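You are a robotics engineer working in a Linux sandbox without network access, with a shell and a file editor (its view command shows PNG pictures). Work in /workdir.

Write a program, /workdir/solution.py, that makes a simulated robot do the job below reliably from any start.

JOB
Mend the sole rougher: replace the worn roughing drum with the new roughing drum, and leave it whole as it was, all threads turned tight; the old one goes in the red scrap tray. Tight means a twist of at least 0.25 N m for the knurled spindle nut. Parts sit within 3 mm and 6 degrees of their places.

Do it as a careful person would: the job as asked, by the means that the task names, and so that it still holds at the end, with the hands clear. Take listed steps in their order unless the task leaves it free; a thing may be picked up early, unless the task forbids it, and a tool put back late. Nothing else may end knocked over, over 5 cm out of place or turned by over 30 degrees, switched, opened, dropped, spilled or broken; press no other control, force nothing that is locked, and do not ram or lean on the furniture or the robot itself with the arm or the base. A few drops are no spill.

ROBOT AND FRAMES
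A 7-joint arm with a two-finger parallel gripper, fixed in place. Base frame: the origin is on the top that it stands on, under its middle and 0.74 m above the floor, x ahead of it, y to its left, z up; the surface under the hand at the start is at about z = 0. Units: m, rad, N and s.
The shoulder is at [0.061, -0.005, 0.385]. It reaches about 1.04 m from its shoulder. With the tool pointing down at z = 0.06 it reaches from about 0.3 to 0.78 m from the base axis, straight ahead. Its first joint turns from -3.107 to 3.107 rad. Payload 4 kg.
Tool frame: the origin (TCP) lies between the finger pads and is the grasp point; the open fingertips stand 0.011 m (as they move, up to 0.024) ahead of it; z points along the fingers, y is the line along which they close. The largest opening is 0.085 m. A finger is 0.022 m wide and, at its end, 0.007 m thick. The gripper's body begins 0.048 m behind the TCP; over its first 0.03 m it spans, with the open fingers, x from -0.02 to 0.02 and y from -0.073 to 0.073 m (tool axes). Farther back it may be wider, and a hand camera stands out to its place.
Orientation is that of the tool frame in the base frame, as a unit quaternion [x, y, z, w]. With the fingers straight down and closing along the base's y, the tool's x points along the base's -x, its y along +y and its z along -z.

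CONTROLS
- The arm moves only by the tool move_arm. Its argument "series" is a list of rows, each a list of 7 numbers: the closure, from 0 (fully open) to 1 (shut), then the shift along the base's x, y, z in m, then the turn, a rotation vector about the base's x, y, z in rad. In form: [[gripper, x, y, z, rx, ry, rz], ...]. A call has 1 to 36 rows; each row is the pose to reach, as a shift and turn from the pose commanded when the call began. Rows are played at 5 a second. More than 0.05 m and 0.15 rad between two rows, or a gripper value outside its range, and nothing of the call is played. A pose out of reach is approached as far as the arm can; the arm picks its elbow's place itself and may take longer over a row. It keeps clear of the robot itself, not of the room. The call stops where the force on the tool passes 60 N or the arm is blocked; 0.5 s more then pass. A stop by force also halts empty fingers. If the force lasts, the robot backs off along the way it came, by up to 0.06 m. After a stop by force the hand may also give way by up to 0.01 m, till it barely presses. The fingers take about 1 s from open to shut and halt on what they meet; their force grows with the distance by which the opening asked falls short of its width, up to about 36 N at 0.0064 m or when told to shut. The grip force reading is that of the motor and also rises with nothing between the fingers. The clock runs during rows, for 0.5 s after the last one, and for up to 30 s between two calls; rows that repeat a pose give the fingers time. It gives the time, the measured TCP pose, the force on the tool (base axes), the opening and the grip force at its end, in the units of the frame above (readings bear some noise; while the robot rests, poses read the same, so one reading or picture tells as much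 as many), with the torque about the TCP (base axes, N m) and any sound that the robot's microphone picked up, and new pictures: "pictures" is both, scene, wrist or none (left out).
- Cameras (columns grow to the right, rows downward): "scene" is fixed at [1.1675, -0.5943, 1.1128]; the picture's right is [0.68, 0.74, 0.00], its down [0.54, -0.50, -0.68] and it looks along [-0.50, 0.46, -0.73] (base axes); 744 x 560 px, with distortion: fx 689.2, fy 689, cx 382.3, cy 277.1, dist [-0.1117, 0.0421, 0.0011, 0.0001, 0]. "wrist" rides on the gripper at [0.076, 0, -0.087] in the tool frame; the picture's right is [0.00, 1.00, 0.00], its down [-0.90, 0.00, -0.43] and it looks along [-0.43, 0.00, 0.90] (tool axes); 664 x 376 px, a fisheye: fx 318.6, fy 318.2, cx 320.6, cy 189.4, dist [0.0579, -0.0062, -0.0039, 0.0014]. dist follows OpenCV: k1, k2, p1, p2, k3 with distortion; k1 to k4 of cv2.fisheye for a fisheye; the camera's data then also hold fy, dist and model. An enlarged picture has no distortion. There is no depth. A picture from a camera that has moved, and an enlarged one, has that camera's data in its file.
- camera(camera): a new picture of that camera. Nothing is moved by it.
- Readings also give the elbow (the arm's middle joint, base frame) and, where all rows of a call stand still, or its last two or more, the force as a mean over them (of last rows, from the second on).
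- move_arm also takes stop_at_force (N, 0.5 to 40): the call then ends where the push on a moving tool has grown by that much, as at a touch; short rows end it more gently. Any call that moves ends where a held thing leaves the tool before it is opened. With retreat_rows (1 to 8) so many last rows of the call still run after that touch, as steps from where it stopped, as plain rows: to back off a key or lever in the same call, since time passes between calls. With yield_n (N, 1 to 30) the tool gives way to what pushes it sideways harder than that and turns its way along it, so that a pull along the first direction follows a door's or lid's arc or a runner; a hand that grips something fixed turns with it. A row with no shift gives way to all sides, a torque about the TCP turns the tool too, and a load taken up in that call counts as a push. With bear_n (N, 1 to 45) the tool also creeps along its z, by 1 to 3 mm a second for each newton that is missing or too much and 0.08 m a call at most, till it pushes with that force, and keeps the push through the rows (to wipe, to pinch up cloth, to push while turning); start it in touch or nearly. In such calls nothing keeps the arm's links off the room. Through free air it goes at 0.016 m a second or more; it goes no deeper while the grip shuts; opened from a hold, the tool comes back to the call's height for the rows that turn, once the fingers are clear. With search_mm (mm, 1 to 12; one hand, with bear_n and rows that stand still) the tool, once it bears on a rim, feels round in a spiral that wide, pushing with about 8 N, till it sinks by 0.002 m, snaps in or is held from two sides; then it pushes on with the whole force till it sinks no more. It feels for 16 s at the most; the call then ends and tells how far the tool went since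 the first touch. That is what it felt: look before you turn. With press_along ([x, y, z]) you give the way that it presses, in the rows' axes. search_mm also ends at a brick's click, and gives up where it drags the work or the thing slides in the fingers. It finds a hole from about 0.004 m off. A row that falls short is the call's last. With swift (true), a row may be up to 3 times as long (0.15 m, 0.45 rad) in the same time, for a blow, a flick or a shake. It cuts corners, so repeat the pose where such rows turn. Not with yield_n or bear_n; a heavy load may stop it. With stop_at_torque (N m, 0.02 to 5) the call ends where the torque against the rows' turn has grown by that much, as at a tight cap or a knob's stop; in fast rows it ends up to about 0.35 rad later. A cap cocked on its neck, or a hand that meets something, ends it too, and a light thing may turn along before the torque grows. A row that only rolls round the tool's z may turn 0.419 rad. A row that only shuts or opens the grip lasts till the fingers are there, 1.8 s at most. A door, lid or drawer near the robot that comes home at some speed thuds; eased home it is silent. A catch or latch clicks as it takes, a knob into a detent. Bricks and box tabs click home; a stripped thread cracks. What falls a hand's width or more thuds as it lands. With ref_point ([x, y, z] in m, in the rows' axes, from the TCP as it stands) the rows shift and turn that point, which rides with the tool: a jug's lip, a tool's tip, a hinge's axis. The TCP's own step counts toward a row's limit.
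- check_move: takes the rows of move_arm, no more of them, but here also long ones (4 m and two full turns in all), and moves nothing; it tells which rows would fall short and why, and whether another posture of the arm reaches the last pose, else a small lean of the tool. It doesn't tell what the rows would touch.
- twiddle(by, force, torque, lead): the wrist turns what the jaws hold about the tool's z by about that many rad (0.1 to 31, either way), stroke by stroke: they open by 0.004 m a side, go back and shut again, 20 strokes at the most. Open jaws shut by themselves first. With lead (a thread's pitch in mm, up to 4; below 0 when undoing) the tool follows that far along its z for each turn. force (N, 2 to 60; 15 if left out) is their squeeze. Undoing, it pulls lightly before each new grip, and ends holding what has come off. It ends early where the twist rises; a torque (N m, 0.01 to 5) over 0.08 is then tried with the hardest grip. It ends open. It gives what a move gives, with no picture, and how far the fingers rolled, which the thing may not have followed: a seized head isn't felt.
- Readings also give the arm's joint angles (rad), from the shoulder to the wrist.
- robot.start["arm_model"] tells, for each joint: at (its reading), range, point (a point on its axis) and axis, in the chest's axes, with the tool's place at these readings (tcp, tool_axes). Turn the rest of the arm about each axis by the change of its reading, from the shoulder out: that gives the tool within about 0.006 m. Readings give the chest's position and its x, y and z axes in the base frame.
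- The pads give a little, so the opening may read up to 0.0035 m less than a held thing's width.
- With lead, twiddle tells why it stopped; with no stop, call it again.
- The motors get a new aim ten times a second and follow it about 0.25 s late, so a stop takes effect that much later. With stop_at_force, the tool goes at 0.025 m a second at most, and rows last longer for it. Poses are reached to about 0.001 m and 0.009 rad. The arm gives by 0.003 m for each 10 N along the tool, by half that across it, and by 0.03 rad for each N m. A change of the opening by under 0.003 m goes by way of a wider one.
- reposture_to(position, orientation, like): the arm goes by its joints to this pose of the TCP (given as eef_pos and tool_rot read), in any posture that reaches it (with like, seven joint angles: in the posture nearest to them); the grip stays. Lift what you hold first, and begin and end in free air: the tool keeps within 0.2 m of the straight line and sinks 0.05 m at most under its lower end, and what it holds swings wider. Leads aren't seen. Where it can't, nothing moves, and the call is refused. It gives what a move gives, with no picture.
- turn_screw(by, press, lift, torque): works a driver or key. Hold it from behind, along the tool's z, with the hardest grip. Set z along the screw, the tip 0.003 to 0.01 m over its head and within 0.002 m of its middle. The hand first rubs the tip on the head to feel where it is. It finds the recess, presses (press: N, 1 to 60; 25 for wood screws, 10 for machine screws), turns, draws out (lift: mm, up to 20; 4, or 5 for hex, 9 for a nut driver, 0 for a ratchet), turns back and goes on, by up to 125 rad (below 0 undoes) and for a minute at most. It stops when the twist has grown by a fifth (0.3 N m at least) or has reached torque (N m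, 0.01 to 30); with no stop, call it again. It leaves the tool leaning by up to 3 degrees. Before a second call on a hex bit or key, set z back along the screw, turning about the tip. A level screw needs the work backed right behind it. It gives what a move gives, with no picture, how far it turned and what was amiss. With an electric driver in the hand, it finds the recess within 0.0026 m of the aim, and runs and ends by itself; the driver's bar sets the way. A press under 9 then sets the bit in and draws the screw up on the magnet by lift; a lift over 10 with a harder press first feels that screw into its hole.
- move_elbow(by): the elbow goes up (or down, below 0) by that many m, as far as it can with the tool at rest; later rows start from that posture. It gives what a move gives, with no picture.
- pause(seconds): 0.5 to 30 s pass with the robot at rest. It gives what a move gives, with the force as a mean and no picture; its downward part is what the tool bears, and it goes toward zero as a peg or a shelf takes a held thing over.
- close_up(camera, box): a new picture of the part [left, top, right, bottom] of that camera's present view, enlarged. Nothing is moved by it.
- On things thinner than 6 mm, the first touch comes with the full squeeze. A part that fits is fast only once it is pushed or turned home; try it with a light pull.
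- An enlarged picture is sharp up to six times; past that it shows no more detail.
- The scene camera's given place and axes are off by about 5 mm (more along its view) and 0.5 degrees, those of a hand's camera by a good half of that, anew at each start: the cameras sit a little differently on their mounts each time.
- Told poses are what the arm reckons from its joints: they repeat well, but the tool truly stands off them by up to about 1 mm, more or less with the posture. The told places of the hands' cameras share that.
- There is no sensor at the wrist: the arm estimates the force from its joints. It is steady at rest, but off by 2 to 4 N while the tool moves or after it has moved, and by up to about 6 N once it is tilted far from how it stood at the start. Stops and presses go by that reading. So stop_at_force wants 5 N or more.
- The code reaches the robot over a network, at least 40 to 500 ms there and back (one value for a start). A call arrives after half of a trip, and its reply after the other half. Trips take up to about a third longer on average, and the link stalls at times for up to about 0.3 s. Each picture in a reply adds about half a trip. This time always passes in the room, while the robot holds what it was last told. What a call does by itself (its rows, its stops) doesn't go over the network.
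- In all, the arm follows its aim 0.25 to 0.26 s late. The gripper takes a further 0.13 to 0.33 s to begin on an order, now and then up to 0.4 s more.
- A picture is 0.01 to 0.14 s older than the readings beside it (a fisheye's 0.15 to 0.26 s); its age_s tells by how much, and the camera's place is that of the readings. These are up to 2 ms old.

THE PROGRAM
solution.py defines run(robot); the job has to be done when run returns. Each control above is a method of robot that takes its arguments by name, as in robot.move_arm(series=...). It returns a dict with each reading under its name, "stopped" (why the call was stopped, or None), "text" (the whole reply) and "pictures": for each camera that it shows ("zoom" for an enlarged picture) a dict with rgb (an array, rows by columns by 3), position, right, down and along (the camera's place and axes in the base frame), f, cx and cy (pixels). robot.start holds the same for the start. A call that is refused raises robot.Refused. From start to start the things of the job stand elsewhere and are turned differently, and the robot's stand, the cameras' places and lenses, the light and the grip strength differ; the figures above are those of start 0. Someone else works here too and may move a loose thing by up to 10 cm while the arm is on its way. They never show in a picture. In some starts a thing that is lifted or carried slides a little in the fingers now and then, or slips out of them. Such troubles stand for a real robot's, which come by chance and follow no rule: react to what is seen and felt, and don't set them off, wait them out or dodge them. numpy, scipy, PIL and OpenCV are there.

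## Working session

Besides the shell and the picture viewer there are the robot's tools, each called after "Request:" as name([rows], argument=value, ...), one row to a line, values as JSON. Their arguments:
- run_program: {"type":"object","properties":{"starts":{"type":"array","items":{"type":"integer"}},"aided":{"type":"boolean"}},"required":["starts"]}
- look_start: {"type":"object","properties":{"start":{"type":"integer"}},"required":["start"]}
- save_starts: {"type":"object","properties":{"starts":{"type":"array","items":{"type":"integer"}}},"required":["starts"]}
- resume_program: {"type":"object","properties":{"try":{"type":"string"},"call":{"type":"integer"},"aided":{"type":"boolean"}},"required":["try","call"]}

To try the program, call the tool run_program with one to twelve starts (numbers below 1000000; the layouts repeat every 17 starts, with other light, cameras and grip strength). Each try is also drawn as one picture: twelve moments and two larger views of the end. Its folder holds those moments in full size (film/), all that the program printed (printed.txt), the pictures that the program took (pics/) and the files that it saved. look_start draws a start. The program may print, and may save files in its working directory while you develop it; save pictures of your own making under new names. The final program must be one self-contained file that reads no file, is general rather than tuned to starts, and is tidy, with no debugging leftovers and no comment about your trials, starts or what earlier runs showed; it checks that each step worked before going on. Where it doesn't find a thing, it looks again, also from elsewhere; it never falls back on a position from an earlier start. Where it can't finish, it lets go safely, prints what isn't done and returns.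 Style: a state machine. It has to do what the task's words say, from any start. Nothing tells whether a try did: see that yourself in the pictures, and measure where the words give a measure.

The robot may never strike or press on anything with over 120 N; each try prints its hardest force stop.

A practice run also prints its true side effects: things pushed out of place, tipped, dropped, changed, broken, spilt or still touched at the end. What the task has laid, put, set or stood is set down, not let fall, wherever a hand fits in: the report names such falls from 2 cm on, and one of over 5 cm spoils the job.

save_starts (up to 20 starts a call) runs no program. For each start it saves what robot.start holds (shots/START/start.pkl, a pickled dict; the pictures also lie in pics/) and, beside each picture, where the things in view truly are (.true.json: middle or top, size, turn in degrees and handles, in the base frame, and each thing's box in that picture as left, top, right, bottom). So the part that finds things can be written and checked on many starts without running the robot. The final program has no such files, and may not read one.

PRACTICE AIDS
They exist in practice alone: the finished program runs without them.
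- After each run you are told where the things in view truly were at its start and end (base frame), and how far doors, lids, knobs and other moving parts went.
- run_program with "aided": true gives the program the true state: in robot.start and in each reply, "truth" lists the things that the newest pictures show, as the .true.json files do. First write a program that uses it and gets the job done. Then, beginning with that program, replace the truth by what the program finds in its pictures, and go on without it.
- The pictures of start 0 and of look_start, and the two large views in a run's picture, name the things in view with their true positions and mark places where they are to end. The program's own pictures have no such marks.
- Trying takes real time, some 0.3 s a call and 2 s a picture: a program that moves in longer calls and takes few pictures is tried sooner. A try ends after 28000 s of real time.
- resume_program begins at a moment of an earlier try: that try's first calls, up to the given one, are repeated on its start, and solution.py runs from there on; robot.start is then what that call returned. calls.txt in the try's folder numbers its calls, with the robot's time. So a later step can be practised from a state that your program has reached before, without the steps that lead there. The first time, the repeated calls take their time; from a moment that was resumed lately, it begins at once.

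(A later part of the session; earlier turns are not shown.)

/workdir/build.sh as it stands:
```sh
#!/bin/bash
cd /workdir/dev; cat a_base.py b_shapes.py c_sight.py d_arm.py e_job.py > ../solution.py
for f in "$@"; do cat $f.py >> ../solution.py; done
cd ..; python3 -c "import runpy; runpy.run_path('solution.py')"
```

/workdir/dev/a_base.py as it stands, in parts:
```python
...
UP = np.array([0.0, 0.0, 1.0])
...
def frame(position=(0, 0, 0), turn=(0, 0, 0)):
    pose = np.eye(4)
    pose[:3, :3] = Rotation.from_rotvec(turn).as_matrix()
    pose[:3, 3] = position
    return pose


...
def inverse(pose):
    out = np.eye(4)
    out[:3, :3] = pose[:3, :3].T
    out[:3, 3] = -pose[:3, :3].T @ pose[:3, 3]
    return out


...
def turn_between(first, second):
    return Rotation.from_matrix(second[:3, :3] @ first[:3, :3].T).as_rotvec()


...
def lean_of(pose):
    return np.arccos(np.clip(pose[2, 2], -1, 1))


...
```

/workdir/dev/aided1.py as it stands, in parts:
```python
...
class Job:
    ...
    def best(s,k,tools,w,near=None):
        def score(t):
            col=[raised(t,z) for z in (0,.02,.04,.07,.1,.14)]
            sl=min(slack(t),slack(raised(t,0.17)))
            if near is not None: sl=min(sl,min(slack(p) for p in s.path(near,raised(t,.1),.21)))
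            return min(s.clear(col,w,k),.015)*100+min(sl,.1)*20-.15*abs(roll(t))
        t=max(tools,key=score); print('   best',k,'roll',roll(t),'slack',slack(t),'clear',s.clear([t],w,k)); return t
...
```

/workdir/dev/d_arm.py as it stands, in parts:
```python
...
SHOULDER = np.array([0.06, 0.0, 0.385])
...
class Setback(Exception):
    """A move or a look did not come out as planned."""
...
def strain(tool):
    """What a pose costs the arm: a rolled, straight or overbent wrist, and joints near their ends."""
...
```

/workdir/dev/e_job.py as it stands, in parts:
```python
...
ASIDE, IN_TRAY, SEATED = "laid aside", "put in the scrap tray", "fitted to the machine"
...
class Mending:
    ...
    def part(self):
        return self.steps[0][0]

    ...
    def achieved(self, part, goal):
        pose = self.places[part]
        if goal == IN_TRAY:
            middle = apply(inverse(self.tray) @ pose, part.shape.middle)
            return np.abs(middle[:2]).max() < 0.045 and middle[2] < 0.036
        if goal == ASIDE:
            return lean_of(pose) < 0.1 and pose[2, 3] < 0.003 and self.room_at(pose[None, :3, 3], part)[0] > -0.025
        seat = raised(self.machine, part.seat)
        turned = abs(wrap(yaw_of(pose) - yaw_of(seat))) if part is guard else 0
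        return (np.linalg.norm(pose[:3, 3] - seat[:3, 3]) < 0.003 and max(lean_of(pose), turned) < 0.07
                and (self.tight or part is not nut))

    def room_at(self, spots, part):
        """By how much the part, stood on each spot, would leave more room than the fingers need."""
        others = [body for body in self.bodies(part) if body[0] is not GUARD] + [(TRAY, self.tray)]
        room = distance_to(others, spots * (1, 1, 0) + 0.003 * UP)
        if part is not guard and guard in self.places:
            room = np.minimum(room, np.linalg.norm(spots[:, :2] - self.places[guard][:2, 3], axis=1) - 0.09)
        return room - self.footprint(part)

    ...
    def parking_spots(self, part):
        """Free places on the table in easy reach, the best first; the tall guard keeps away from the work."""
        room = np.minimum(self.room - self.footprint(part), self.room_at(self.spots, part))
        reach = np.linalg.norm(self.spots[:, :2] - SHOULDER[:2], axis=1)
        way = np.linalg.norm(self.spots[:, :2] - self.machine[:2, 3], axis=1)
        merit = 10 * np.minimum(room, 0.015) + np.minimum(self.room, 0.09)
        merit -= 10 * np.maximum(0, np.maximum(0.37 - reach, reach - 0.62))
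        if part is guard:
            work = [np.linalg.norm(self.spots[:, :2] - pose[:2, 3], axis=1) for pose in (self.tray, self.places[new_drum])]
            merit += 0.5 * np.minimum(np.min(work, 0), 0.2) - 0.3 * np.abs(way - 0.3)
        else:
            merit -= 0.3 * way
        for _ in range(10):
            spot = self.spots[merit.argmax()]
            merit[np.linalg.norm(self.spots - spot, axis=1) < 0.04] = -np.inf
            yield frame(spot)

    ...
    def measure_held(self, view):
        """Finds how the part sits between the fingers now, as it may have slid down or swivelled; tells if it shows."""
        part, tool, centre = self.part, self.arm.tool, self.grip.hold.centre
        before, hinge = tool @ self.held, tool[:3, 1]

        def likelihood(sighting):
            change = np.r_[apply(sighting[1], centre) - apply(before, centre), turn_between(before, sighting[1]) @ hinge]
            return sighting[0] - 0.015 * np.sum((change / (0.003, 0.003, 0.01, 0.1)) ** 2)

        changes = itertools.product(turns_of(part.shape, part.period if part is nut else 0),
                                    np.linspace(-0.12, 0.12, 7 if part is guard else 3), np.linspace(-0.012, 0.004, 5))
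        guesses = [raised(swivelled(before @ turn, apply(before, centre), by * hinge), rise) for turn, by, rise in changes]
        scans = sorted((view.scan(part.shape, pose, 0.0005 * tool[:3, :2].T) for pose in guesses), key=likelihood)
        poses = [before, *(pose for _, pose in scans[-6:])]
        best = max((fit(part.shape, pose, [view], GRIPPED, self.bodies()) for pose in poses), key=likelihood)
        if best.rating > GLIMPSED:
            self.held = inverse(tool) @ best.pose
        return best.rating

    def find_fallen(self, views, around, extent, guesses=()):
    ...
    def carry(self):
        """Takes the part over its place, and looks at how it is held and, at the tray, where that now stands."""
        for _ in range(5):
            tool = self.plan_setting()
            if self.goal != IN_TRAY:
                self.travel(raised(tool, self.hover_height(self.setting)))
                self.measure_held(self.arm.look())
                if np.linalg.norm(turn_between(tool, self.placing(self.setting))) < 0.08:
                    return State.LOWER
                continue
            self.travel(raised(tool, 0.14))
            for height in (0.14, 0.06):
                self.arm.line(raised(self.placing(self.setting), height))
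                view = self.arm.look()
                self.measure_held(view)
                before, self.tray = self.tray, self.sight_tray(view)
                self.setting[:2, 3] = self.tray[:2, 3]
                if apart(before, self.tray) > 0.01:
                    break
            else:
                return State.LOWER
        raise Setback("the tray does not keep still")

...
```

```bash
cd /workdir && cat dev/z_log.py dev/plan.py dev/data.py tr.sh seg.sh
```

```text
# ---- DEV ONLY
import json as _json, time as _time, pickle as _pickle
np.set_printoptions(precision=1,suppress=True,linewidth=200)
_N={'guard':'spindle guard','spindle nut':'knurled spindle nut','clamp flange':'clamp flange','brass brush':'brass brush','spacer':'spindle spacer','worn drum':'worn roughing drum','new drum':'new roughing drum'}
_LIMIT=400
class _Tap:
    def __init__(s,r):
        s.r=r; s.start=r.start; s.Refused=r.Refused; s.log=[]; s.tag='start'; s.n=0; s.out=open('trace.txt','w'); s.truth=None; s.note(r.start)
    def note(s,x):
        if x.get('pictures'):
            s.truth=x.get('truth')
            s.log.append(dict(tag=s.tag,call=s.n,tool=frame(x['eef_pos'],Rotation.from_quat(x['tool_rot']).as_rotvec()).tolist(),w=x['opening'],cams=list(x['pictures']),truth=x.get('truth')))
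            _json.dump(s.log,open('log.json','w'))
    def say(s,*a): print(*a,file=s.out,flush=True)
    def __getattr__(s,name):
        def call(**k):
            assert s.n<_LIMIT,'too many calls'
            x=getattr(s.r,name)(**k); s.n+=1; s.note(x)
            extra=[l[:150] for l in x['text'].split('\n') if l and not l.startswith('joints allow') and l.split(':')[0] not in ('mean force','time_s','eef_pos','tool_rot','contact_force','moment','opening','grasp_force','joint angles','elbow','chest position','chest axes')]
            s.say(f"  {s.n} {name}[{len(k.get('series',[]))}{' '+k['pictures'] if 'pictures' in k else ''}] t={x['time_s']} p={x['eef_pos']} F={x['contact_force']} w={x['opening']} g={x['grasp_force']} q={np.round(x['joint angles'],2).tolist()}",extra or '')
            return x
        return call
    def err(s,part,pose):
        if pose is None: return 'none'
        for t in s.truth or []:
            if t['name']==_N[part.name]:
                return f"err={(apply(pose,part.shape.middle)-t['centre'])*1e3} lean={np.degrees(lean_of(pose)):.1f}/{t['tilt']}"+(f" yaw={np.degrees(wrap((yaw_of(pose)-np.radians(t['yaw']))*2*np.pi/part.period))*part.period/2/np.pi:.1f}" if part.period else '')
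        return f'at={pose[:3,3]*1e3} lean={np.degrees(lean_of(pose)):.1f}'
def _wrap(cls,name,before=None,after=None):
    f=getattr(cls,name)
    def g(self,*a,**k):
        if before: before(self,*a)
        r=f(self,*a,**k)
        if after: after(self,r,*a)
        return r
    setattr(cls,name,g)
def _hook(tap):
    for st in State:
        if st is not State.DONE:
            def b(m,st=st):
                tap.tag=st.name.lower()+' '+(m.part.name if m.steps else ''); tap.say('STATE',tap.tag,m.steps[0][1] if m.steps else '')
                if st is State.GRASP: tap.say('  grip cost %.2f'%m.grip.cost,np.round(joints_for(m.grip.tool),2).tolist())
            _wrap(Mending,st.name.lower(),b)
    _wrap(Mending,'sight',lambda m,v:dump('sight',m,v),lambda m,r,v:tap.say(f'  SIGHT {tap.tag} {r.rating:.2f}',tap.err(m.part,r.pose)))
    _wrap(Mending,'find_fallen',None,lambda m,r,*a:(tap.say(f'  FALLEN {tap.tag} {r.rating:.2f}',tap.err(m.part,r.pose)),))
    def dump(kind,m,v,**k):
        pic={a:b for a,b in m.arm.reading['pictures']['wrist'].items()}
        _pickle.dump(dict(pic=pic,tool=m.arm.tool,w=m.arm.reading['opening'],mount=m.arm.mount,part=m.part.name,goal=m.steps[0][1],tag=tap.tag,call=tap.n,truth=tap.truth,machine=m.machine,tray=m.tray,leaflet=m.leaflet,places={p.name:q for p,q in m.places.items()},hold=int(m.grip is not None and m.grip.hold is not m.part.holds[0]),**k),open(f'{kind}_{tap.n:03d}.pkl','wb'))
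    def bh(m,v): m._h=m.held; dump('held',m,v,held=m.held)
    _wrap(Mending,'measure_held',bh,lambda m,r,v:tap.say(f'  HELD {tap.tag} {r:.2f} shift={(m.held-m._h)[:3,3]*1e3}',tap.err(m.part,m.arm.tool@m.held)))
    _wrap(Mending,'calibrate',None,lambda m,r,v:tap.say('  CAL',m.machine[:3,3]*1e3,'%.2f'%np.degrees(yaw_of(m.machine)),m.arm.mount[:3,3]*1e3,np.round(np.degrees(turn_between(np.eye(4),m.arm.mount)),2).tolist(),tap.err(guard,raised(m.machine,.034))))
    _wrap(Mending,'survey',None,lambda m,r:tap.say('  SURVEY tray',m.tray[:3,3]*1e3,'leaflet',None if m.leaflet is None else m.leaflet[:3,3]*1e3,'drum',m.places[new_drum][:3,3]*1e3))
    _wrap(Mending,'recover',lambda m,st,e:(tap.say('SETBACK',st,repr(e)),print('call',tap.n,end=' ')))
    _wrap(Arm,'unwind',lambda a,h:tap.say('  UNWIND'))
def run(robot):
    tap=_Tap(robot); _hook(tap); m=Mending(tap); m.run(); tap.say('END',m.steps==[]); print('cpu %.0f'%_time.process_time())
exec(open('/workdir/dev/data.py').read())
import sys
class R: start=dict(eef_pos=[.4,0,.4],tool_rot=[0,1,0,0],opening=.085)
def setup(k):
    e,sc,wr=shot(k)
    m=Mending(R); g=truth(e,'guard'); m.machine=upright(*g[:2,3],0,yaw_of(g)); m.tray=other(e,'tray')
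    L=other(e,'leaflet'); m.leaflet=L
    m.places={p:raised(m.machine,p.seat) for p in [worn_drum,*STACK]}; m.places[new_drum]=truth(e,'new')
    x, y = np.meshgrid(np.arange(-0.45, 0.45, 0.01), np.arange(-0.32, 0.2, 0.01))
    cells = apply(m.machine, np.column_stack([x.ravel(), y.ravel(), np.zeros(x.size)]))
    bare=(distance_to(m.bodies()+[(TRAY,m.tray)],cells+.003*UP)>0.005)&(y.ravel()>-.245)
    bare=np.pad(bare.reshape(x.shape),1).astype(np.uint8)
    m.spots,m.room=cells,0.01*cv2.distanceTransform(bare,cv2.DIST_L2,5)[1:-1,1:-1].ravel()
    def go(target):
        load=np.zeros((0,3)) if m.held is None else apply(m.held,m.part.shape.points[::5])
        sp=np.vstack([hand_spheres(m.arm.width),np.pad(load,((0,0),(0,1)))])
        m.arm.reading={'joint angles':joints_for(m.arm.aim)}
        try: n=len(m.arm.route(target,sp,[(TABLE,np.eye(4)),*m.bodies()]))
        except Hindered: n='NOWAY'
        m.arm.aim=target; return n
    return m,go
def tilt(t): return np.arctan2(t[2,0],-t[2,2])
if __name__=='__main__':
  for k in map(int,sys.argv[1:]):
    m,go=setup(k); print('==',k,m.machine[:2,3],'tray',m.tray[:2,3],'drum',m.places[new_drum][:2,3])
    m.arm.aim=hand_pose(m.machine[:3,3]+.38*UP,azimuth(m.machine[:3,3]))
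    while m.steps:
        t=time.time()
        try:
            m.plan_grasp(); g=m.grip; m.arm.width=m.opening_for(g.hold)
            n1=go(backed(g.tool,.12)); m.held=inverse(g.tool)@g.pose; del m.places[m.part]
            m.arm.aim=raised(g.tool,m.hover_height(g.pose))
            tool=m.plan_setting(); n2=go(raised(tool,m.hover_height(m.setting)))
        except Setback as e: print('   FAIL',m.part.name,e); break
        bad=m.goal!=m.steps[0][1] or 'NOWAY' in (n1,n2)
        if bad or 'drum' in m.part.name or g.cost>2.5 or strain(tool)>1.2: print('  ',m.part.name,m.goal,'BAD' if bad else '','cost %.2f tilt %.2f'%(g.cost,tilt(g.tool)),joints_for(g.tool)[[1,3,5,6]],'->',joints_for(tool)[[1,3,5,6]],n1,n2,'%.1fs'%(time.time()-t))
        m.places[m.part]=m.setting; m.held=None; m.arm.aim=backed(tool,.07); m.steps.pop(0)
import json,glob,os,pickle,time
src=''.join(open(f'/workdir/dev/{n}.py').read() for n in ('a_base','b_shapes','c_sight','d_arm','e_job'))
exec(compile(src,'core','exec'))
np.set_printoptions(precision=2,suppress=True,linewidth=200)
NAMES={'guard':'spindle guard','nut':'knurled spindle nut','flange':'clamp flange','brush':'brass brush','spacer':'spindle spacer','worn':'worn roughing drum','new':'new roughing drum'}
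SH={'guard':GUARD,'nut':NUT,'flange':FLANGE,'brush':BRUSH,'spacer':SPACER,'worn':WORN_DRUM,'new':NEW_DRUM}
def loadpic(path):
    d=json.load(open(path.replace('.png','.json'))); d['rgb']=cv2.imread(path)[:,:,::-1].copy()
    if 'model' not in d or d['model'] is None: d['model']='radial'; d['dist']=[0]*5; d['fy']=d['f']
    return d
def entries(run):
    L=json.load(open(run+'/log.json')); files=sorted(glob.glob(run+'/pics/*.png')); out=[]; i=0
    for l in L:
        for c in l['cams']:
            f=files[i]; i+=1
            out.append(dict(l,cam=f.split('_')[-1][:-4],file=f))
    return out
def view(e):
    p=loadpic(e['file'])
    return View(p) if e['cam']=='scene' else View(p,np.array(e['tool']),e['w'])
def truth(e,k):
    for t in e['truth'] or []:
        if t['name']==NAMES[k]:
            p=upright(*t['centre'][:2],t['centre'][2]-t['size'][2]/2,np.radians(t['yaw']))
            return p@frame((0,-0.013,0)) if k=='guard' else p
def machine(es):
    g=truth(es[0],'guard'); w=truth(es[0],'worn'); return upright(*w[:2,3],0,yaw_of(g))
def draw(v,bodies,scale=2,mask=True):
    im=cv2.resize(np.ascontiguousarray(v.lens['rgb'][:,:,::-1]),None,fx=scale,fy=scale,interpolation=cv2.INTER_CUBIC)
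    if mask:
        for c in cv2.findContours((v.open<.5).astype(np.uint8),cv2.RETR_LIST,cv2.CHAIN_APPROX_NONE)[0]: cv2.polylines(im,[c*scale],True,(255,255,0),1)
    for s,p in bodies:
        P=apply(p,s.edges_facing(apply(inverse(p),v.pose[:3,3]))[:,0]); P=P[~hidden_by(bodies,v.pose[:3,3],P)]
        for u in v.project(P):
            if np.abs(u).max()<5000: cv2.circle(im,tuple(np.round(((u+.5)*scale-.5)*8).astype(int)),8,(255,0,255),-1,cv2.LINE_AA,3)
    return im
def sheet(ims,cols,path):
    h=max(i.shape[0] for i in ims); w=max(i.shape[1] for i in ims); o=np.zeros((h*((len(ims)-1)//cols+1),w*cols,3),np.uint8)
    for k,i in enumerate(ims): o[k//cols*h:k//cols*h+i.shape[0],k%cols*w:k%cols*w+i.shape[1]]=i
    cv2.imwrite(path,o)
RUNS=[r for r in sorted(glob.glob('/workdir/runs/009_*')+glob.glob('/workdir/runs/010_*'))]
def ortho(v,pose,z,hx,hy,res,grid=.01):
    a=np.arange(-hx,hx,res); b=np.arange(hy,-hy,-res); A,B=np.meshgrid(a,b)
    im=cv2.remap(np.ascontiguousarray(v.lens['rgb'][:,:,::-1]),v.project(apply(pose,np.stack([A,B,A*0+z],-1))).astype(np.float32),None,cv2.INTER_CUBIC)
    for x in np.arange(-int(hx/grid),int(hx/grid)+1)*grid:
        for y in np.arange(-int(hy/grid),int(hy/grid)+1)*grid:
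            cv2.circle(im,(int(round((x+hx)/res)),int(round((hy-y)/res))),2 if abs(x/.05-round(x/.05))<1e-6 and abs(y/.05-round(y/.05))<1e-6 else 1,(255,0,255),-1)
    return im
def shot(k):
    st=pickle.load(open(f'/workdir/shots/{k}/start.pkl','rb'))
    tr=[]
    for c in ('scene','wrist'):
        d=json.load(open(f'/workdir/shots/{k}/pics/000_{c}.true.json')); tr+=d if isinstance(d,list) else d['things']
    tool=frame(st['eef_pos'],Rotation.from_quat(st['tool_rot']).as_rotvec())
    return dict(truth=tr),View(st['pictures']['scene']),View(st['pictures']['wrist'],tool,st['opening'])
def other(e,name):
    for t in e['truth'] or []:
        if name in t['name']: return upright(*t.get('top',t.get('centre'))[:2],0,np.radians(t['yaw']))
def calibrate(es):
    m=machine(es); sv=[view(e) for e in es if e['tag']=='survey']
    s=fit(MACHINE,m,sv,[.003,.003,.0003,0,0,.05],[],[.003]*3+[.006]*3,(10,8,6,4,3,2,2)); return s
def cview(e,mount):
    p=loadpic(e['file'])
    return View(p) if e['cam']=='scene' else View(p,np.array(e['tool']),e['w'],mount)
def coord(f,p,steps):
    p=list(p)
    for st in steps:
        for k in range(len(p)):
            xs=np.array([-2,-1,0,1,2])*st; ys=[]
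            for x in xs: q=list(p); q[k]+=x; ys.append(f(q))
            a,b,c=np.polyfit(xs,ys,2); p[k]+=float(np.clip(-b/2/a,-2*st,2*st)) if a<0 else xs[np.argmax(ys)]
    return p
def sup(v,s,p,o=()):
    pts,n,f,m=v.match(s,p,o,2,np.eye(4)); miss=((v.project(apply(p,pts))-f)*n).sum(1); return np.minimum(2.5*m,1)*np.exp(-miss**2)
#!/bin/bash
grep -v '^  [0-9]* \(move_arm\|twiddle\|reposture\)' $1/trace.txt | grep -v '^STATE \(choose\|lift\|carry\|grasp\|release\|lower\)' | cut -c1-${2:-200}
#!/bin/bash
# seg.sh run from to
awk -v a=$2 -v b=$3 '/^  [0-9]+ /{n=$1} n>=a && n<=b' $1/trace.txt | grep -v '^STATE choose' | sed 's/stopped in row \([0-9]*\): the force on the tool changed.*/TOUCH \1/' | ( [ -z "$4" ] && sed 's/ q=\[[^]]*\]//' || cat ) | cut -c1-330
```

```bash
cd /workdir && python3 - <<'E'
p='dev/e_job.py'; s=open(p).read()
s=s.replace('''            return lean_of(pose) < 0.1 and pose[2, 3] < 0.003 and self.room_at(pose[None, :3, 3], part)[0] > -0.025
''','''            cramped = self.fallen and self.room_at(pose[None, :3, 3], part)[0] < -0.025
            return lean_of(pose) < 0.1 and pose[2, 3] < 0.003 and not cramped
''')
s=s.replace('''        merit -= 10 * np.maximum(0, np.maximum(0.37 - reach, reach - 0.62))
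''','''        merit -= np.interp(reach, (0, 0.3, 0.37, 0.62, 0.68, 1), (6, 0.2, 0, 0, 0.2, 6))
''')
s=s.replace('''            self.held = inverse(tool) @ best.pose
        return best.rating
''','''            twist = 0 if part is guard else turn_between(before, best.pose) @ before[:3, 2]
            self.held = inverse(tool) @ best.pose @ frame(turn=-twist * UP)
        return best.rating
''')
s=s.replace('raise Setback("the tray does not keep still")','raise Setback("it, or its place, does not keep still")')
open(p,'w').write(s)
p='dev/plan.py'; s=open(p).read()
s=s.replace("        bad=m.goal","        if m.goal==ASIDE: print('     ',m.part.name,'room %.3f reach %.2f strain %.2f'%(m.room_at(m.setting[None,:3,3],m.part)[0],np.linalg.norm(m.setting[:2,3]-SHOULDER[:2]),strain(tool)))\n        bad=m.goal")
open(p,'w').write(s)
E
time python3 dev/plan.py 10 12 0 1 2
```

```text
== 10 [0.32 0.14] tray [0.6  0.21] drum [ 0.62 -0.01]
      guard room 0.017 reach 0.43 strain 0.00
      spindle nut room 0.024 reach 0.62 strain 0.02
      clamp flange room 0.010 reach 0.48 strain 0.02
      brass brush room -0.007 reach 0.45 strain 0.01
      spacer room 0.005 reach 0.55 strain 0.10
   worn drum put in the scrap tray  cost 2.72 tilt -0.61 [1.   1.72 1.03 0.  ] -> [ 1.29  1.03  1.18 -0.79] 10 15 0.2s
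   new drum fitted to the machine  cost 2.12 tilt -0.61 [ 1.36  0.87  1.36 -0.67] -> [1.   1.72 1.03 0.  ] 8 18 0.2s
== 12 [0.32 0.14] tray [0.54 0.12] drum [ 0.54 -0.03]
      guard room 0.005 reach 0.62 strain 0.00
      spindle nut room 0.033 reach 0.37 strain 0.35
      clamp flange room 0.019 reach 0.52 strain 0.00
      brass brush room 0.022 reach 0.62 strain 0.01
      spacer room 0.015 reach 0.64 strain 0.00
   worn drum put in the scrap tray  cost 2.71 tilt -0.61 [1.   1.72 1.03 0.  ] -> [1.18 1.35 1.05 0.59] 10 10 0.2s
   new drum fitted to the machine  cost 2.09 tilt -0.61 [ 1.06  1.88  0.63 -0.35] -> [1.   1.72 1.03 0.  ] 32 24 0.2s
== 0 [ 0.47 -0.  ] tray [0.72 0.05] drum [ 0.63 -0.12]
      guard room 0.010 reach 0.37 strain 0.07
      spindle nut room 0.021 reach 0.52 strain 0.01
      clamp flange room 0.014 reach 0.43 strain 0.01
      brass brush room -0.001 reach 0.52 strain 0.00
      spacer room 0.014 reach 0.36 strain 0.46
   worn drum put in the scrap tray  cost 2.28 tilt 0.61 [ 1.01  1.69  0.93 -2.7 ] -> [1.39 0.78 1.2  2.08] 21 35 0.2s
   new drum fitted to the machine  cost 1.73 tilt 0.61 [ 1.2   1.33  0.88 -2.3 ] -> [ 1.01  1.69  0.93 -2.7 ] 33 9 0.1s
== 1 [ 0.37 -0.  ] tray [ 0.74 -0.09] drum [ 0.51 -0.14]
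      guard room 0.020 reach 0.62 strain 0.02
      spindle nut room 0.033 reach 0.38 strain 0.31
      clamp flange room 0.015 reach 0.50 strain 0.01
      brass brush room 0.016 reach 0.57 strain 0.00
      spacer room 0.007 reach 0.48 strain 0.09
   worn drum put in the scrap tray  cost 2.80 tilt -0.61 [1.02 1.67 1.06 0.01] -> [ 1.22  1.25  0.67 -1.18] 7 24 0.3s
   new drum fitted to the machine  cost 2.05 tilt -0.61 [ 1.29  1.05  1.38 -0.29] -> [1.02 1.67 1.06 0.01] 16 9 0.1s
== 2 [ 0.37 -0.06] tray [ 0.64 -0.07] drum [ 0.47 -0.18]
      guard room -0.003 reach 0.62 strain 0.05
      spindle nut room 0.035 reach 0.37 strain 0.37
      clamp flange room 0.024 reach 0.47 strain 0.02
      brass brush room 0.003 reach 0.57 strain 0.02
      spacer room 0.020 reach 0.37 strain 0.35
   worn drum put in the scrap tray  cost 2.76 tilt -0.61 [ 1.02  1.66  1.08 -0.03] -> [1.15 1.46 0.77 0.82] 7 19 0.2s
   new drum fitted to the machine  cost 2.07 tilt -0.61 [ 1.23  1.23  1.24 -0.35] -> [ 1.02  1.66  1.08 -0.03] 30 9 0.2s
real	0m9.549s
user	0m9.607s
sys	0m0.090s
```

```bash
cd /workdir && ls runs/022_start12 | head -30; ./tr.sh runs/022_start12 | head -60
```

```text
calls.txt
film
film.png
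held_020.pkl
held_036.pkl
held_038.pkl
held_040.pkl
held_052.pkl
held_064.pkl
held_093.pkl
held_122.pkl
held_150.pkl
held_180.pkl
held_209.pkl
held_238.pkl
held_267.pkl
held_296.pkl
held_325.pkl
held_354.pkl
log.json
pics
printed.txt
sight_025.pkl
sight_045.pkl
sight_057.pkl
sight_069.pkl
sight_085.pkl
sight_087.pkl
sight_098.pkl
sight_114.pkl
STATE survey guard laid aside
  CAL [319.6 145.5   0. ] -0.14 [-1.7 -0.5  4.2] [0.02, -0.02, -0.01] err=[-0.4  0.4 -1.4] lean=0.0/0 yaw=-0.1
  SURVEY tray [538.9 121.9  -0. ] leaflet [239.9 361.    0.6] drum [536.9 -25.3   0.4]
STATE approach guard laid aside
  grip cost 0.16 [0.55, 0.38, 0.0, 2.27, 0.0, 0.49, -0.55]
  HELD carry guard 0.79 shift=[-0.7 -0.8 -0.9] err=[-0.6  0.6 -1.3] lean=0.2/0 yaw=-0.1
  SIGHT release guard 0.86 err=[-1.3  0.9 -1.6] lean=0.0/0 yaw=-0.2
STATE approach spindle nut laid aside
  grip cost 0.55 [0.51, 0.47, 0.0, 2.32, 0.0, 0.35, 0.01]
STATE unscrew spindle nut laid aside
  HELD carry spindle nut 0.74 shift=[-0.9 -0.2  4.6] err=[-1.9  0.6 -2.4] lean=0.2/1 yaw=-17.0
  HELD carry spindle nut 0.75 shift=[ 0.1  0.1 -0.1] err=[-1.7  1.  -2.1] lean=0.3/1 yaw=17.3
  HELD carry spindle nut 0.70 shift=[-0.  -0.4  0.2] err=[-1.2  0.9 -2.6] lean=0.5/1 yaw=-17.9
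  SIGHT release spindle nut 0.83 err=[-1.   1.5 -1.1] lean=0.0/0 yaw=17.7
STATE approach clamp flange laid aside
  grip cost 0.26 [0.51, 0.51, 0.0, 2.33, 0.0, 0.29, 0.01]
  HELD carry clamp flange 0.65 shift=[ 0.6  0.2 -1.6] err=[-0.4 -0.6  0.9] lean=1.0/0
  SIGHT release clamp flange 0.76 err=[-0.8  0.7 -0.5] lean=0.0/0
STATE approach brass brush laid aside
  grip cost 0.32 [0.51, 0.55, 0.0, 2.34, 0.0, 0.25, 0.01]
  HELD carry brass brush 0.56 shift=[ 0.5 -0.5 -0.6] err=[-0.1  0.7 -0.1] lean=0.8/1
  SIGHT release brass brush 0.73 err=[-0.4  0.1 -0.6] lean=0.0/0
SETBACK State.RELEASE Setback('it does not sit as it should')
STATE hunt brass brush laid aside
  FALLEN hunt brass brush 0.77 err=[-0.6  0.4  0.2] lean=0.2/0
  FALLEN hunt brass brush 0.73 err=[-0.4  0.2 -0.7] lean=0.8/0
STATE approach brass brush laid aside
  SIGHT approach brass brush 0.73 err=[-0.7  0.6 -1. ] lean=0.0/0
  SIGHT approach brass brush 0.60 err=[-0.4  0.4 -0.4] lean=0.0/0
  grip cost 0.21 [0.04, 0.9, 0.0, 1.95, 0.0, 0.29, 0.11]
  HELD carry brass brush 0.56 shift=[ 1.  -1.  -1.9] err=[0.7 0.6 0.7] lean=1.4/0
  SIGHT release brass brush 0.68 err=[-0.   1.1 -0.6] lean=0.0/0
SETBACK State.RELEASE Setback('it does not sit as it should')
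STATE hunt brass brush laid aside
  FALLEN hunt brass brush 0.77 err=[-0.2  1.2  0.2] lean=0.4/0
  FALLEN hunt brass brush 0.69 err=[-0.3  1.1 -1.4] lean=0.2/0
STATE approach brass brush laid aside
  SIGHT approach brass brush 0.73 err=[-0.5  1.3 -1.3] lean=0.0/0
  SIGHT approach brass brush 0.58 err=[-0.   1.2 -0.5] lean=0.0/0
  grip cost 0.21 [0.04, 0.9, 0.0, 1.95, 0.0, 0.29, 0.19]
  HELD carry brass brush 0.58 shift=[ 0.2 -0.8 -1.1] err=[0.2 1.1 0.7] lean=0.4/0
  SIGHT release brass brush 0.72 err=[ 0.1  1.3 -0.7] lean=0.0/0
SETBACK State.RELEASE Setback('it does not sit as it should')
STATE hunt brass brush laid aside
  FALLEN hunt brass brush 0.77 err=[-0.1  1.6 -0.1] lean=0.7/0
  FALLEN hunt brass brush 0.70 err=[-0.   1.2 -0.7] lean=1.0/0
STATE approach brass brush laid aside
  SIGHT approach brass brush 0.70 err=[-0.1  1.3 -1. ] lean=0.0/0
  SIGHT approach brass brush 0.58 err=[ 0.2  1.1 -0.1] lean=0.0/0
  grip cost 0.22 [0.04, 0.9, 0.0, 1.95, 0.0, 0.29, 0.15]
  HELD carry brass brush 0.59 shift=[ 0.7 -0.6 -1.9] err=[0.8 1.4 1.4] lean=0.5/0
  SIGHT release brass brush 0.71 err=[-0.6  1.1 -0.7] lean=0.0/0
SETBACK State.RELEASE Setback('it does not sit as it should')
STATE hunt brass brush laid aside
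  UNWIND
  FALLEN hunt brass brush 0.78 err=[-0.8  1.3  0.3] lean=0.7/0
  FALLEN hunt brass brush 0.73 err=[-0.7  1.1 -0.9] lean=0.8/0
STATE approach brass brush laid aside
  SIGHT approach brass brush 0.70 err=[-0.7  1.1 -0.8] lean=0.0/0
  SIGHT approach brass brush 0.58 err=[-0.4  1.2 -0.4] lean=0.0/0
```

```bash
cd /workdir && ./build.sh z_log
```

```text
(no output)
```

Request:
run_program(starts=[12,114,112,102,103,104], aided=true)

```text
start 12: the program ran to its end; ended at 774 s after 199 calls; force stops 0; side effects: none; picture: runs/023_start12/film.png
truly, at the start (base frame, m): new roughing drum middle [0.538, -0.026, 0.018], turned 121.0 degrees; brass brush middle [0.32, 0.145, 0.104], turned 0.0 degrees; clamp flange middle [0.32, 0.145, 0.122], turned 0.0 degrees; spindle guard middle [0.32, 0.158, 0.107], turned 0.0 degrees; knurled spindle nut middle [0.32, 0.145, 0.137], turned 0.0 degrees; worn roughing drum middle [0.32, 0.145, 0.06], turned 0.0 degrees; red scrap tray top [0.541, 0.121, 0.004], turned -9.0 degrees; red scrap tray middle [0.541, 0.121, 0.02], turned -9.0 degrees; leaflet middle [0.239, 0.359, 0.133], turned -6.0 degrees
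truly, at the end (base frame, m): new roughing drum middle [0.32, 0.145, 0.06], turned -163.0 degrees; brass brush middle [0.32, 0.145, 0.104], turned -7.0 degrees; clamp flange middle [0.32, 0.145, 0.122], turned -7.0 degrees; spindle guard middle [0.32, 0.158, 0.107], turned 0.0 degrees; knurled spindle nut middle [0.32, 0.145, 0.137], turned 140.0 degrees; worn roughing drum middle [0.54, 0.123, 0.022], turned -120.0 degrees; red scrap tray top [0.542, 0.122, 0.004], turned -9.0 degrees; leaflet middle [0.239, 0.359, 0.133], turned -6.0 degrees; red scrap tray middle [0.542, 0.122, 0.02], turned -9.0 degrees
The sole rougher is mended.
cpu 14

start 114: the program ran to its end; ended at 754 s after 199 calls; force stops 0; side effects: none; picture: runs/023_start114/film.png
truly, at the start (base frame, m): new roughing drum middle [0.538, -0.026, 0.018], turned 121.0 degrees; brass brush middle [0.32, 0.145, 0.104], turned 0.0 degrees; clamp flange middle [0.32, 0.145, 0.122], turned 0.0 degrees; spindle guard middle [0.32, 0.158, 0.107], turned 0.0 degrees; knurled spindle nut middle [0.32, 0.145, 0.137], turned 0.0 degrees; worn roughing drum middle [0.32, 0.145, 0.06], turned 0.0 degrees; red scrap tray top [0.541, 0.121, 0.004], turned -9.0 degrees; red scrap tray middle [0.541, 0.121, 0.02], turned -9.0 degrees
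truly, at the end (base frame, m): new roughing drum middle [0.321, 0.145, 0.06], turned -159.0 degrees; brass brush middle [0.32, 0.145, 0.104], turned -7.0 degrees; clamp flange middle [0.32, 0.144, 0.122], turned -8.0 degrees; spindle guard middle [0.32, 0.158, 0.107], turned 0.0 degrees; knurled spindle nut middle [0.32, 0.145, 0.137], turned 142.0 degrees; worn roughing drum middle [0.541, 0.122, 0.022], turned -120.0 degrees; red scrap tray top [0.542, 0.121, 0.004], turned -9.0 degrees; leaflet middle [0.239, 0.359, 0.133], turned -6.0 degrees; red scrap tray middle [0.542, 0.121, 0.02], turned -9.0 degrees
The sole rougher is mended.
cpu 13

start 112: the program ran to its end; ended at 762 s after 201 calls; force stops 0; side effects: none; picture: runs/023_start112/film.png
truly, at the start (base frame, m): new roughing drum middle [0.62, -0.01, 0.018], turned 159.0 degrees; brass brush middle [0.32, 0.145, 0.104], turned 0.0 degrees; clamp flange middle [0.32, 0.145, 0.122], turned 0.0 degrees; spindle guard middle [0.32, 0.158, 0.107], turned 0.0 degrees; knurled spindle nut middle [0.32, 0.145, 0.137], turned 0.0 degrees; worn roughing drum middle [0.32, 0.145, 0.06], turned 0.0 degrees; red scrap tray top [0.6, 0.207, 0.004], turned 19.0 degrees; leaflet middle [0.183, 0.385, 0.133], turned -18.0 degrees
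truly, at the end (base frame, m): new roughing drum middle [0.32, 0.145, 0.06], turned 129.0 degrees; brass brush middle [0.32, 0.145, 0.104], turned -7.0 degrees; clamp flange middle [0.32, 0.144, 0.122], turned -8.0 degrees; spindle guard middle [0.32, 0.158, 0.107], turned 0.0 degrees; knurled spindle nut middle [0.32, 0.145, 0.137], turned 143.0 degrees; worn roughing drum middle [0.601, 0.205, 0.022], turned -91.0 degrees; red scrap tray top [0.601, 0.208, 0.004], turned 19.0 degrees; leaflet middle [0.183, 0.385, 0.133], turned -18.0 degrees; red scrap tray middle [0.601, 0.208, 0.02], turned 19.0 degrees
The sole rougher is mended.
cpu 14

start 102: the program ran to its end; ended at 849 s after 245 calls; force stops 0; side effects: none; picture: runs/023_start102/film.png
truly, at the start (base frame, m): new roughing drum middle [0.633, -0.118, 0.018], turned -74.0 degrees; brass brush middle [0.47, -0.005, 0.104], turned 0.0 degrees; clamp flange middle [0.47, -0.005, 0.122], turned 0.0 degrees; spindle guard middle [0.47, 0.008, 0.107], turned 0.0 degrees; knurled spindle nut middle [0.47, -0.005, 0.137], turned 0.0 degrees; worn roughing drum middle [0.47, -0.005, 0.06], turned 0.0 degrees; red scrap tray top [0.72, 0.052, 0.004], turned 14.0 degrees
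truly, at the end (base frame, m): new roughing drum middle [0.47, -0.005, 0.06], turned 160.0 degrees; brass brush middle [0.469, -0.005, 0.104], turned -1.0 degrees; clamp flange middle [0.469, -0.005, 0.122], turned -15.0 degrees; spindle guard middle [0.47, 0.008, 0.107], turned 0.0 degrees; knurled spindle nut middle [0.47, -0.005, 0.137], turned 161.0 degrees; worn roughing drum middle [0.723, 0.05, 0.022], turned 47.0 degrees; red scrap tray top [0.72, 0.052, 0.004], turned 14.0 degrees; leaflet middle [0.485, 0.279, 0.133], turned 3.0 degrees; red scrap tray middle [0.72, 0.052, 0.02], turned 14.0 degrees
call 103 carry (new drum): it has left the fingers
call 161 lower (brass brush): it has left the fingers
The sole rougher is mended.
cpu 31

start 103: the program ran to its end; ended at 777 s after 199 calls; force stops 0; side effects: none; picture: runs/023_start103/film.png
truly, at the start (base frame, m): new roughing drum middle [0.505, -0.136, 0.018], turned -64.0 degrees; brass brush middle [0.37, -0.005, 0.104], turned 0.0 degrees; clamp flange middle [0.37, -0.005, 0.122], turned 0.0 degrees; spindle guard middle [0.37, 0.008, 0.107], turned 0.0 degrees; knurled spindle nut middle [0.37, -0.005, 0.137], turned 0.0 degrees; worn roughing drum middle [0.37, -0.005, 0.06], turned 0.0 degrees; red scrap tray top [0.742, -0.086, 0.004], turned 27.0 degrees
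truly, at the end (base frame, m): new roughing drum middle [0.37, -0.006, 0.06], turned -20.0 degrees; brass brush middle [0.369, -0.005, 0.104], turned -1.0 degrees; clamp flange middle [0.37, -0.005, 0.122], turned -1.0 degrees; spindle guard middle [0.37, 0.008, 0.107], turned 0.0 degrees; knurled spindle nut middle [0.37, -0.005, 0.137], turned 130.0 degrees; worn roughing drum middle [0.742, -0.088, 0.022], turned -135.0 degrees; red scrap tray top [0.743, -0.087, 0.004], turned 27.0 degrees; leaflet middle [0.36, 0.201, 0.133], turned 2.0 degrees
The sole rougher is mended.
cpu 14

start 104: the program ran to its end; ended at 754 s after 201 calls; force stops 0; side effects: none; picture: runs/023_start104/film.png
truly, at the start (base frame, m): new roughing drum middle [0.466, -0.184, 0.018], turned 53.0 degrees; brass brush middle [0.37, -0.055, 0.104], turned 0.0 degrees; clamp flange middle [0.37, -0.055, 0.122], turned 0.0 degrees; spindle guard middle [0.37, -0.042, 0.107], turned 0.0 degrees; knurled spindle nut middle [0.37, -0.055, 0.137], turned 0.0 degrees; worn roughing drum middle [0.37, -0.055, 0.06], turned 0.0 degrees; red scrap tray top [0.64, -0.065, 0.004], turned 23.0 degrees; leaflet middle [0.371, 0.216, 0.133], turned 0.0 degrees; red scrap tray middle [0.64, -0.065, 0.02], turned 23.0 degrees
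truly, at the end (base frame, m): new roughing drum middle [0.37, -0.056, 0.06], turned 114.0 degrees; brass brush middle [0.37, -0.055, 0.104], turned -3.0 degrees; clamp flange middle [0.37, -0.055, 0.122], turned -1.0 degrees; spindle guard middle [0.37, -0.043, 0.107], turned 0.0 degrees; knurled spindle nut middle [0.37, -0.055, 0.137], turned 146.0 degrees; worn roughing drum middle [0.639, -0.063, 0.022], turned 135.0 degrees; red scrap tray top [0.64, -0.065, 0.004], turned 23.0 degrees; leaflet middle [0.371, 0.216, 0.133], turned 0.0 degrees; red scrap tray middle [0.64, -0.065, 0.02], turned 23.0 degrees
The sole rougher is mended.
cpu 14
```

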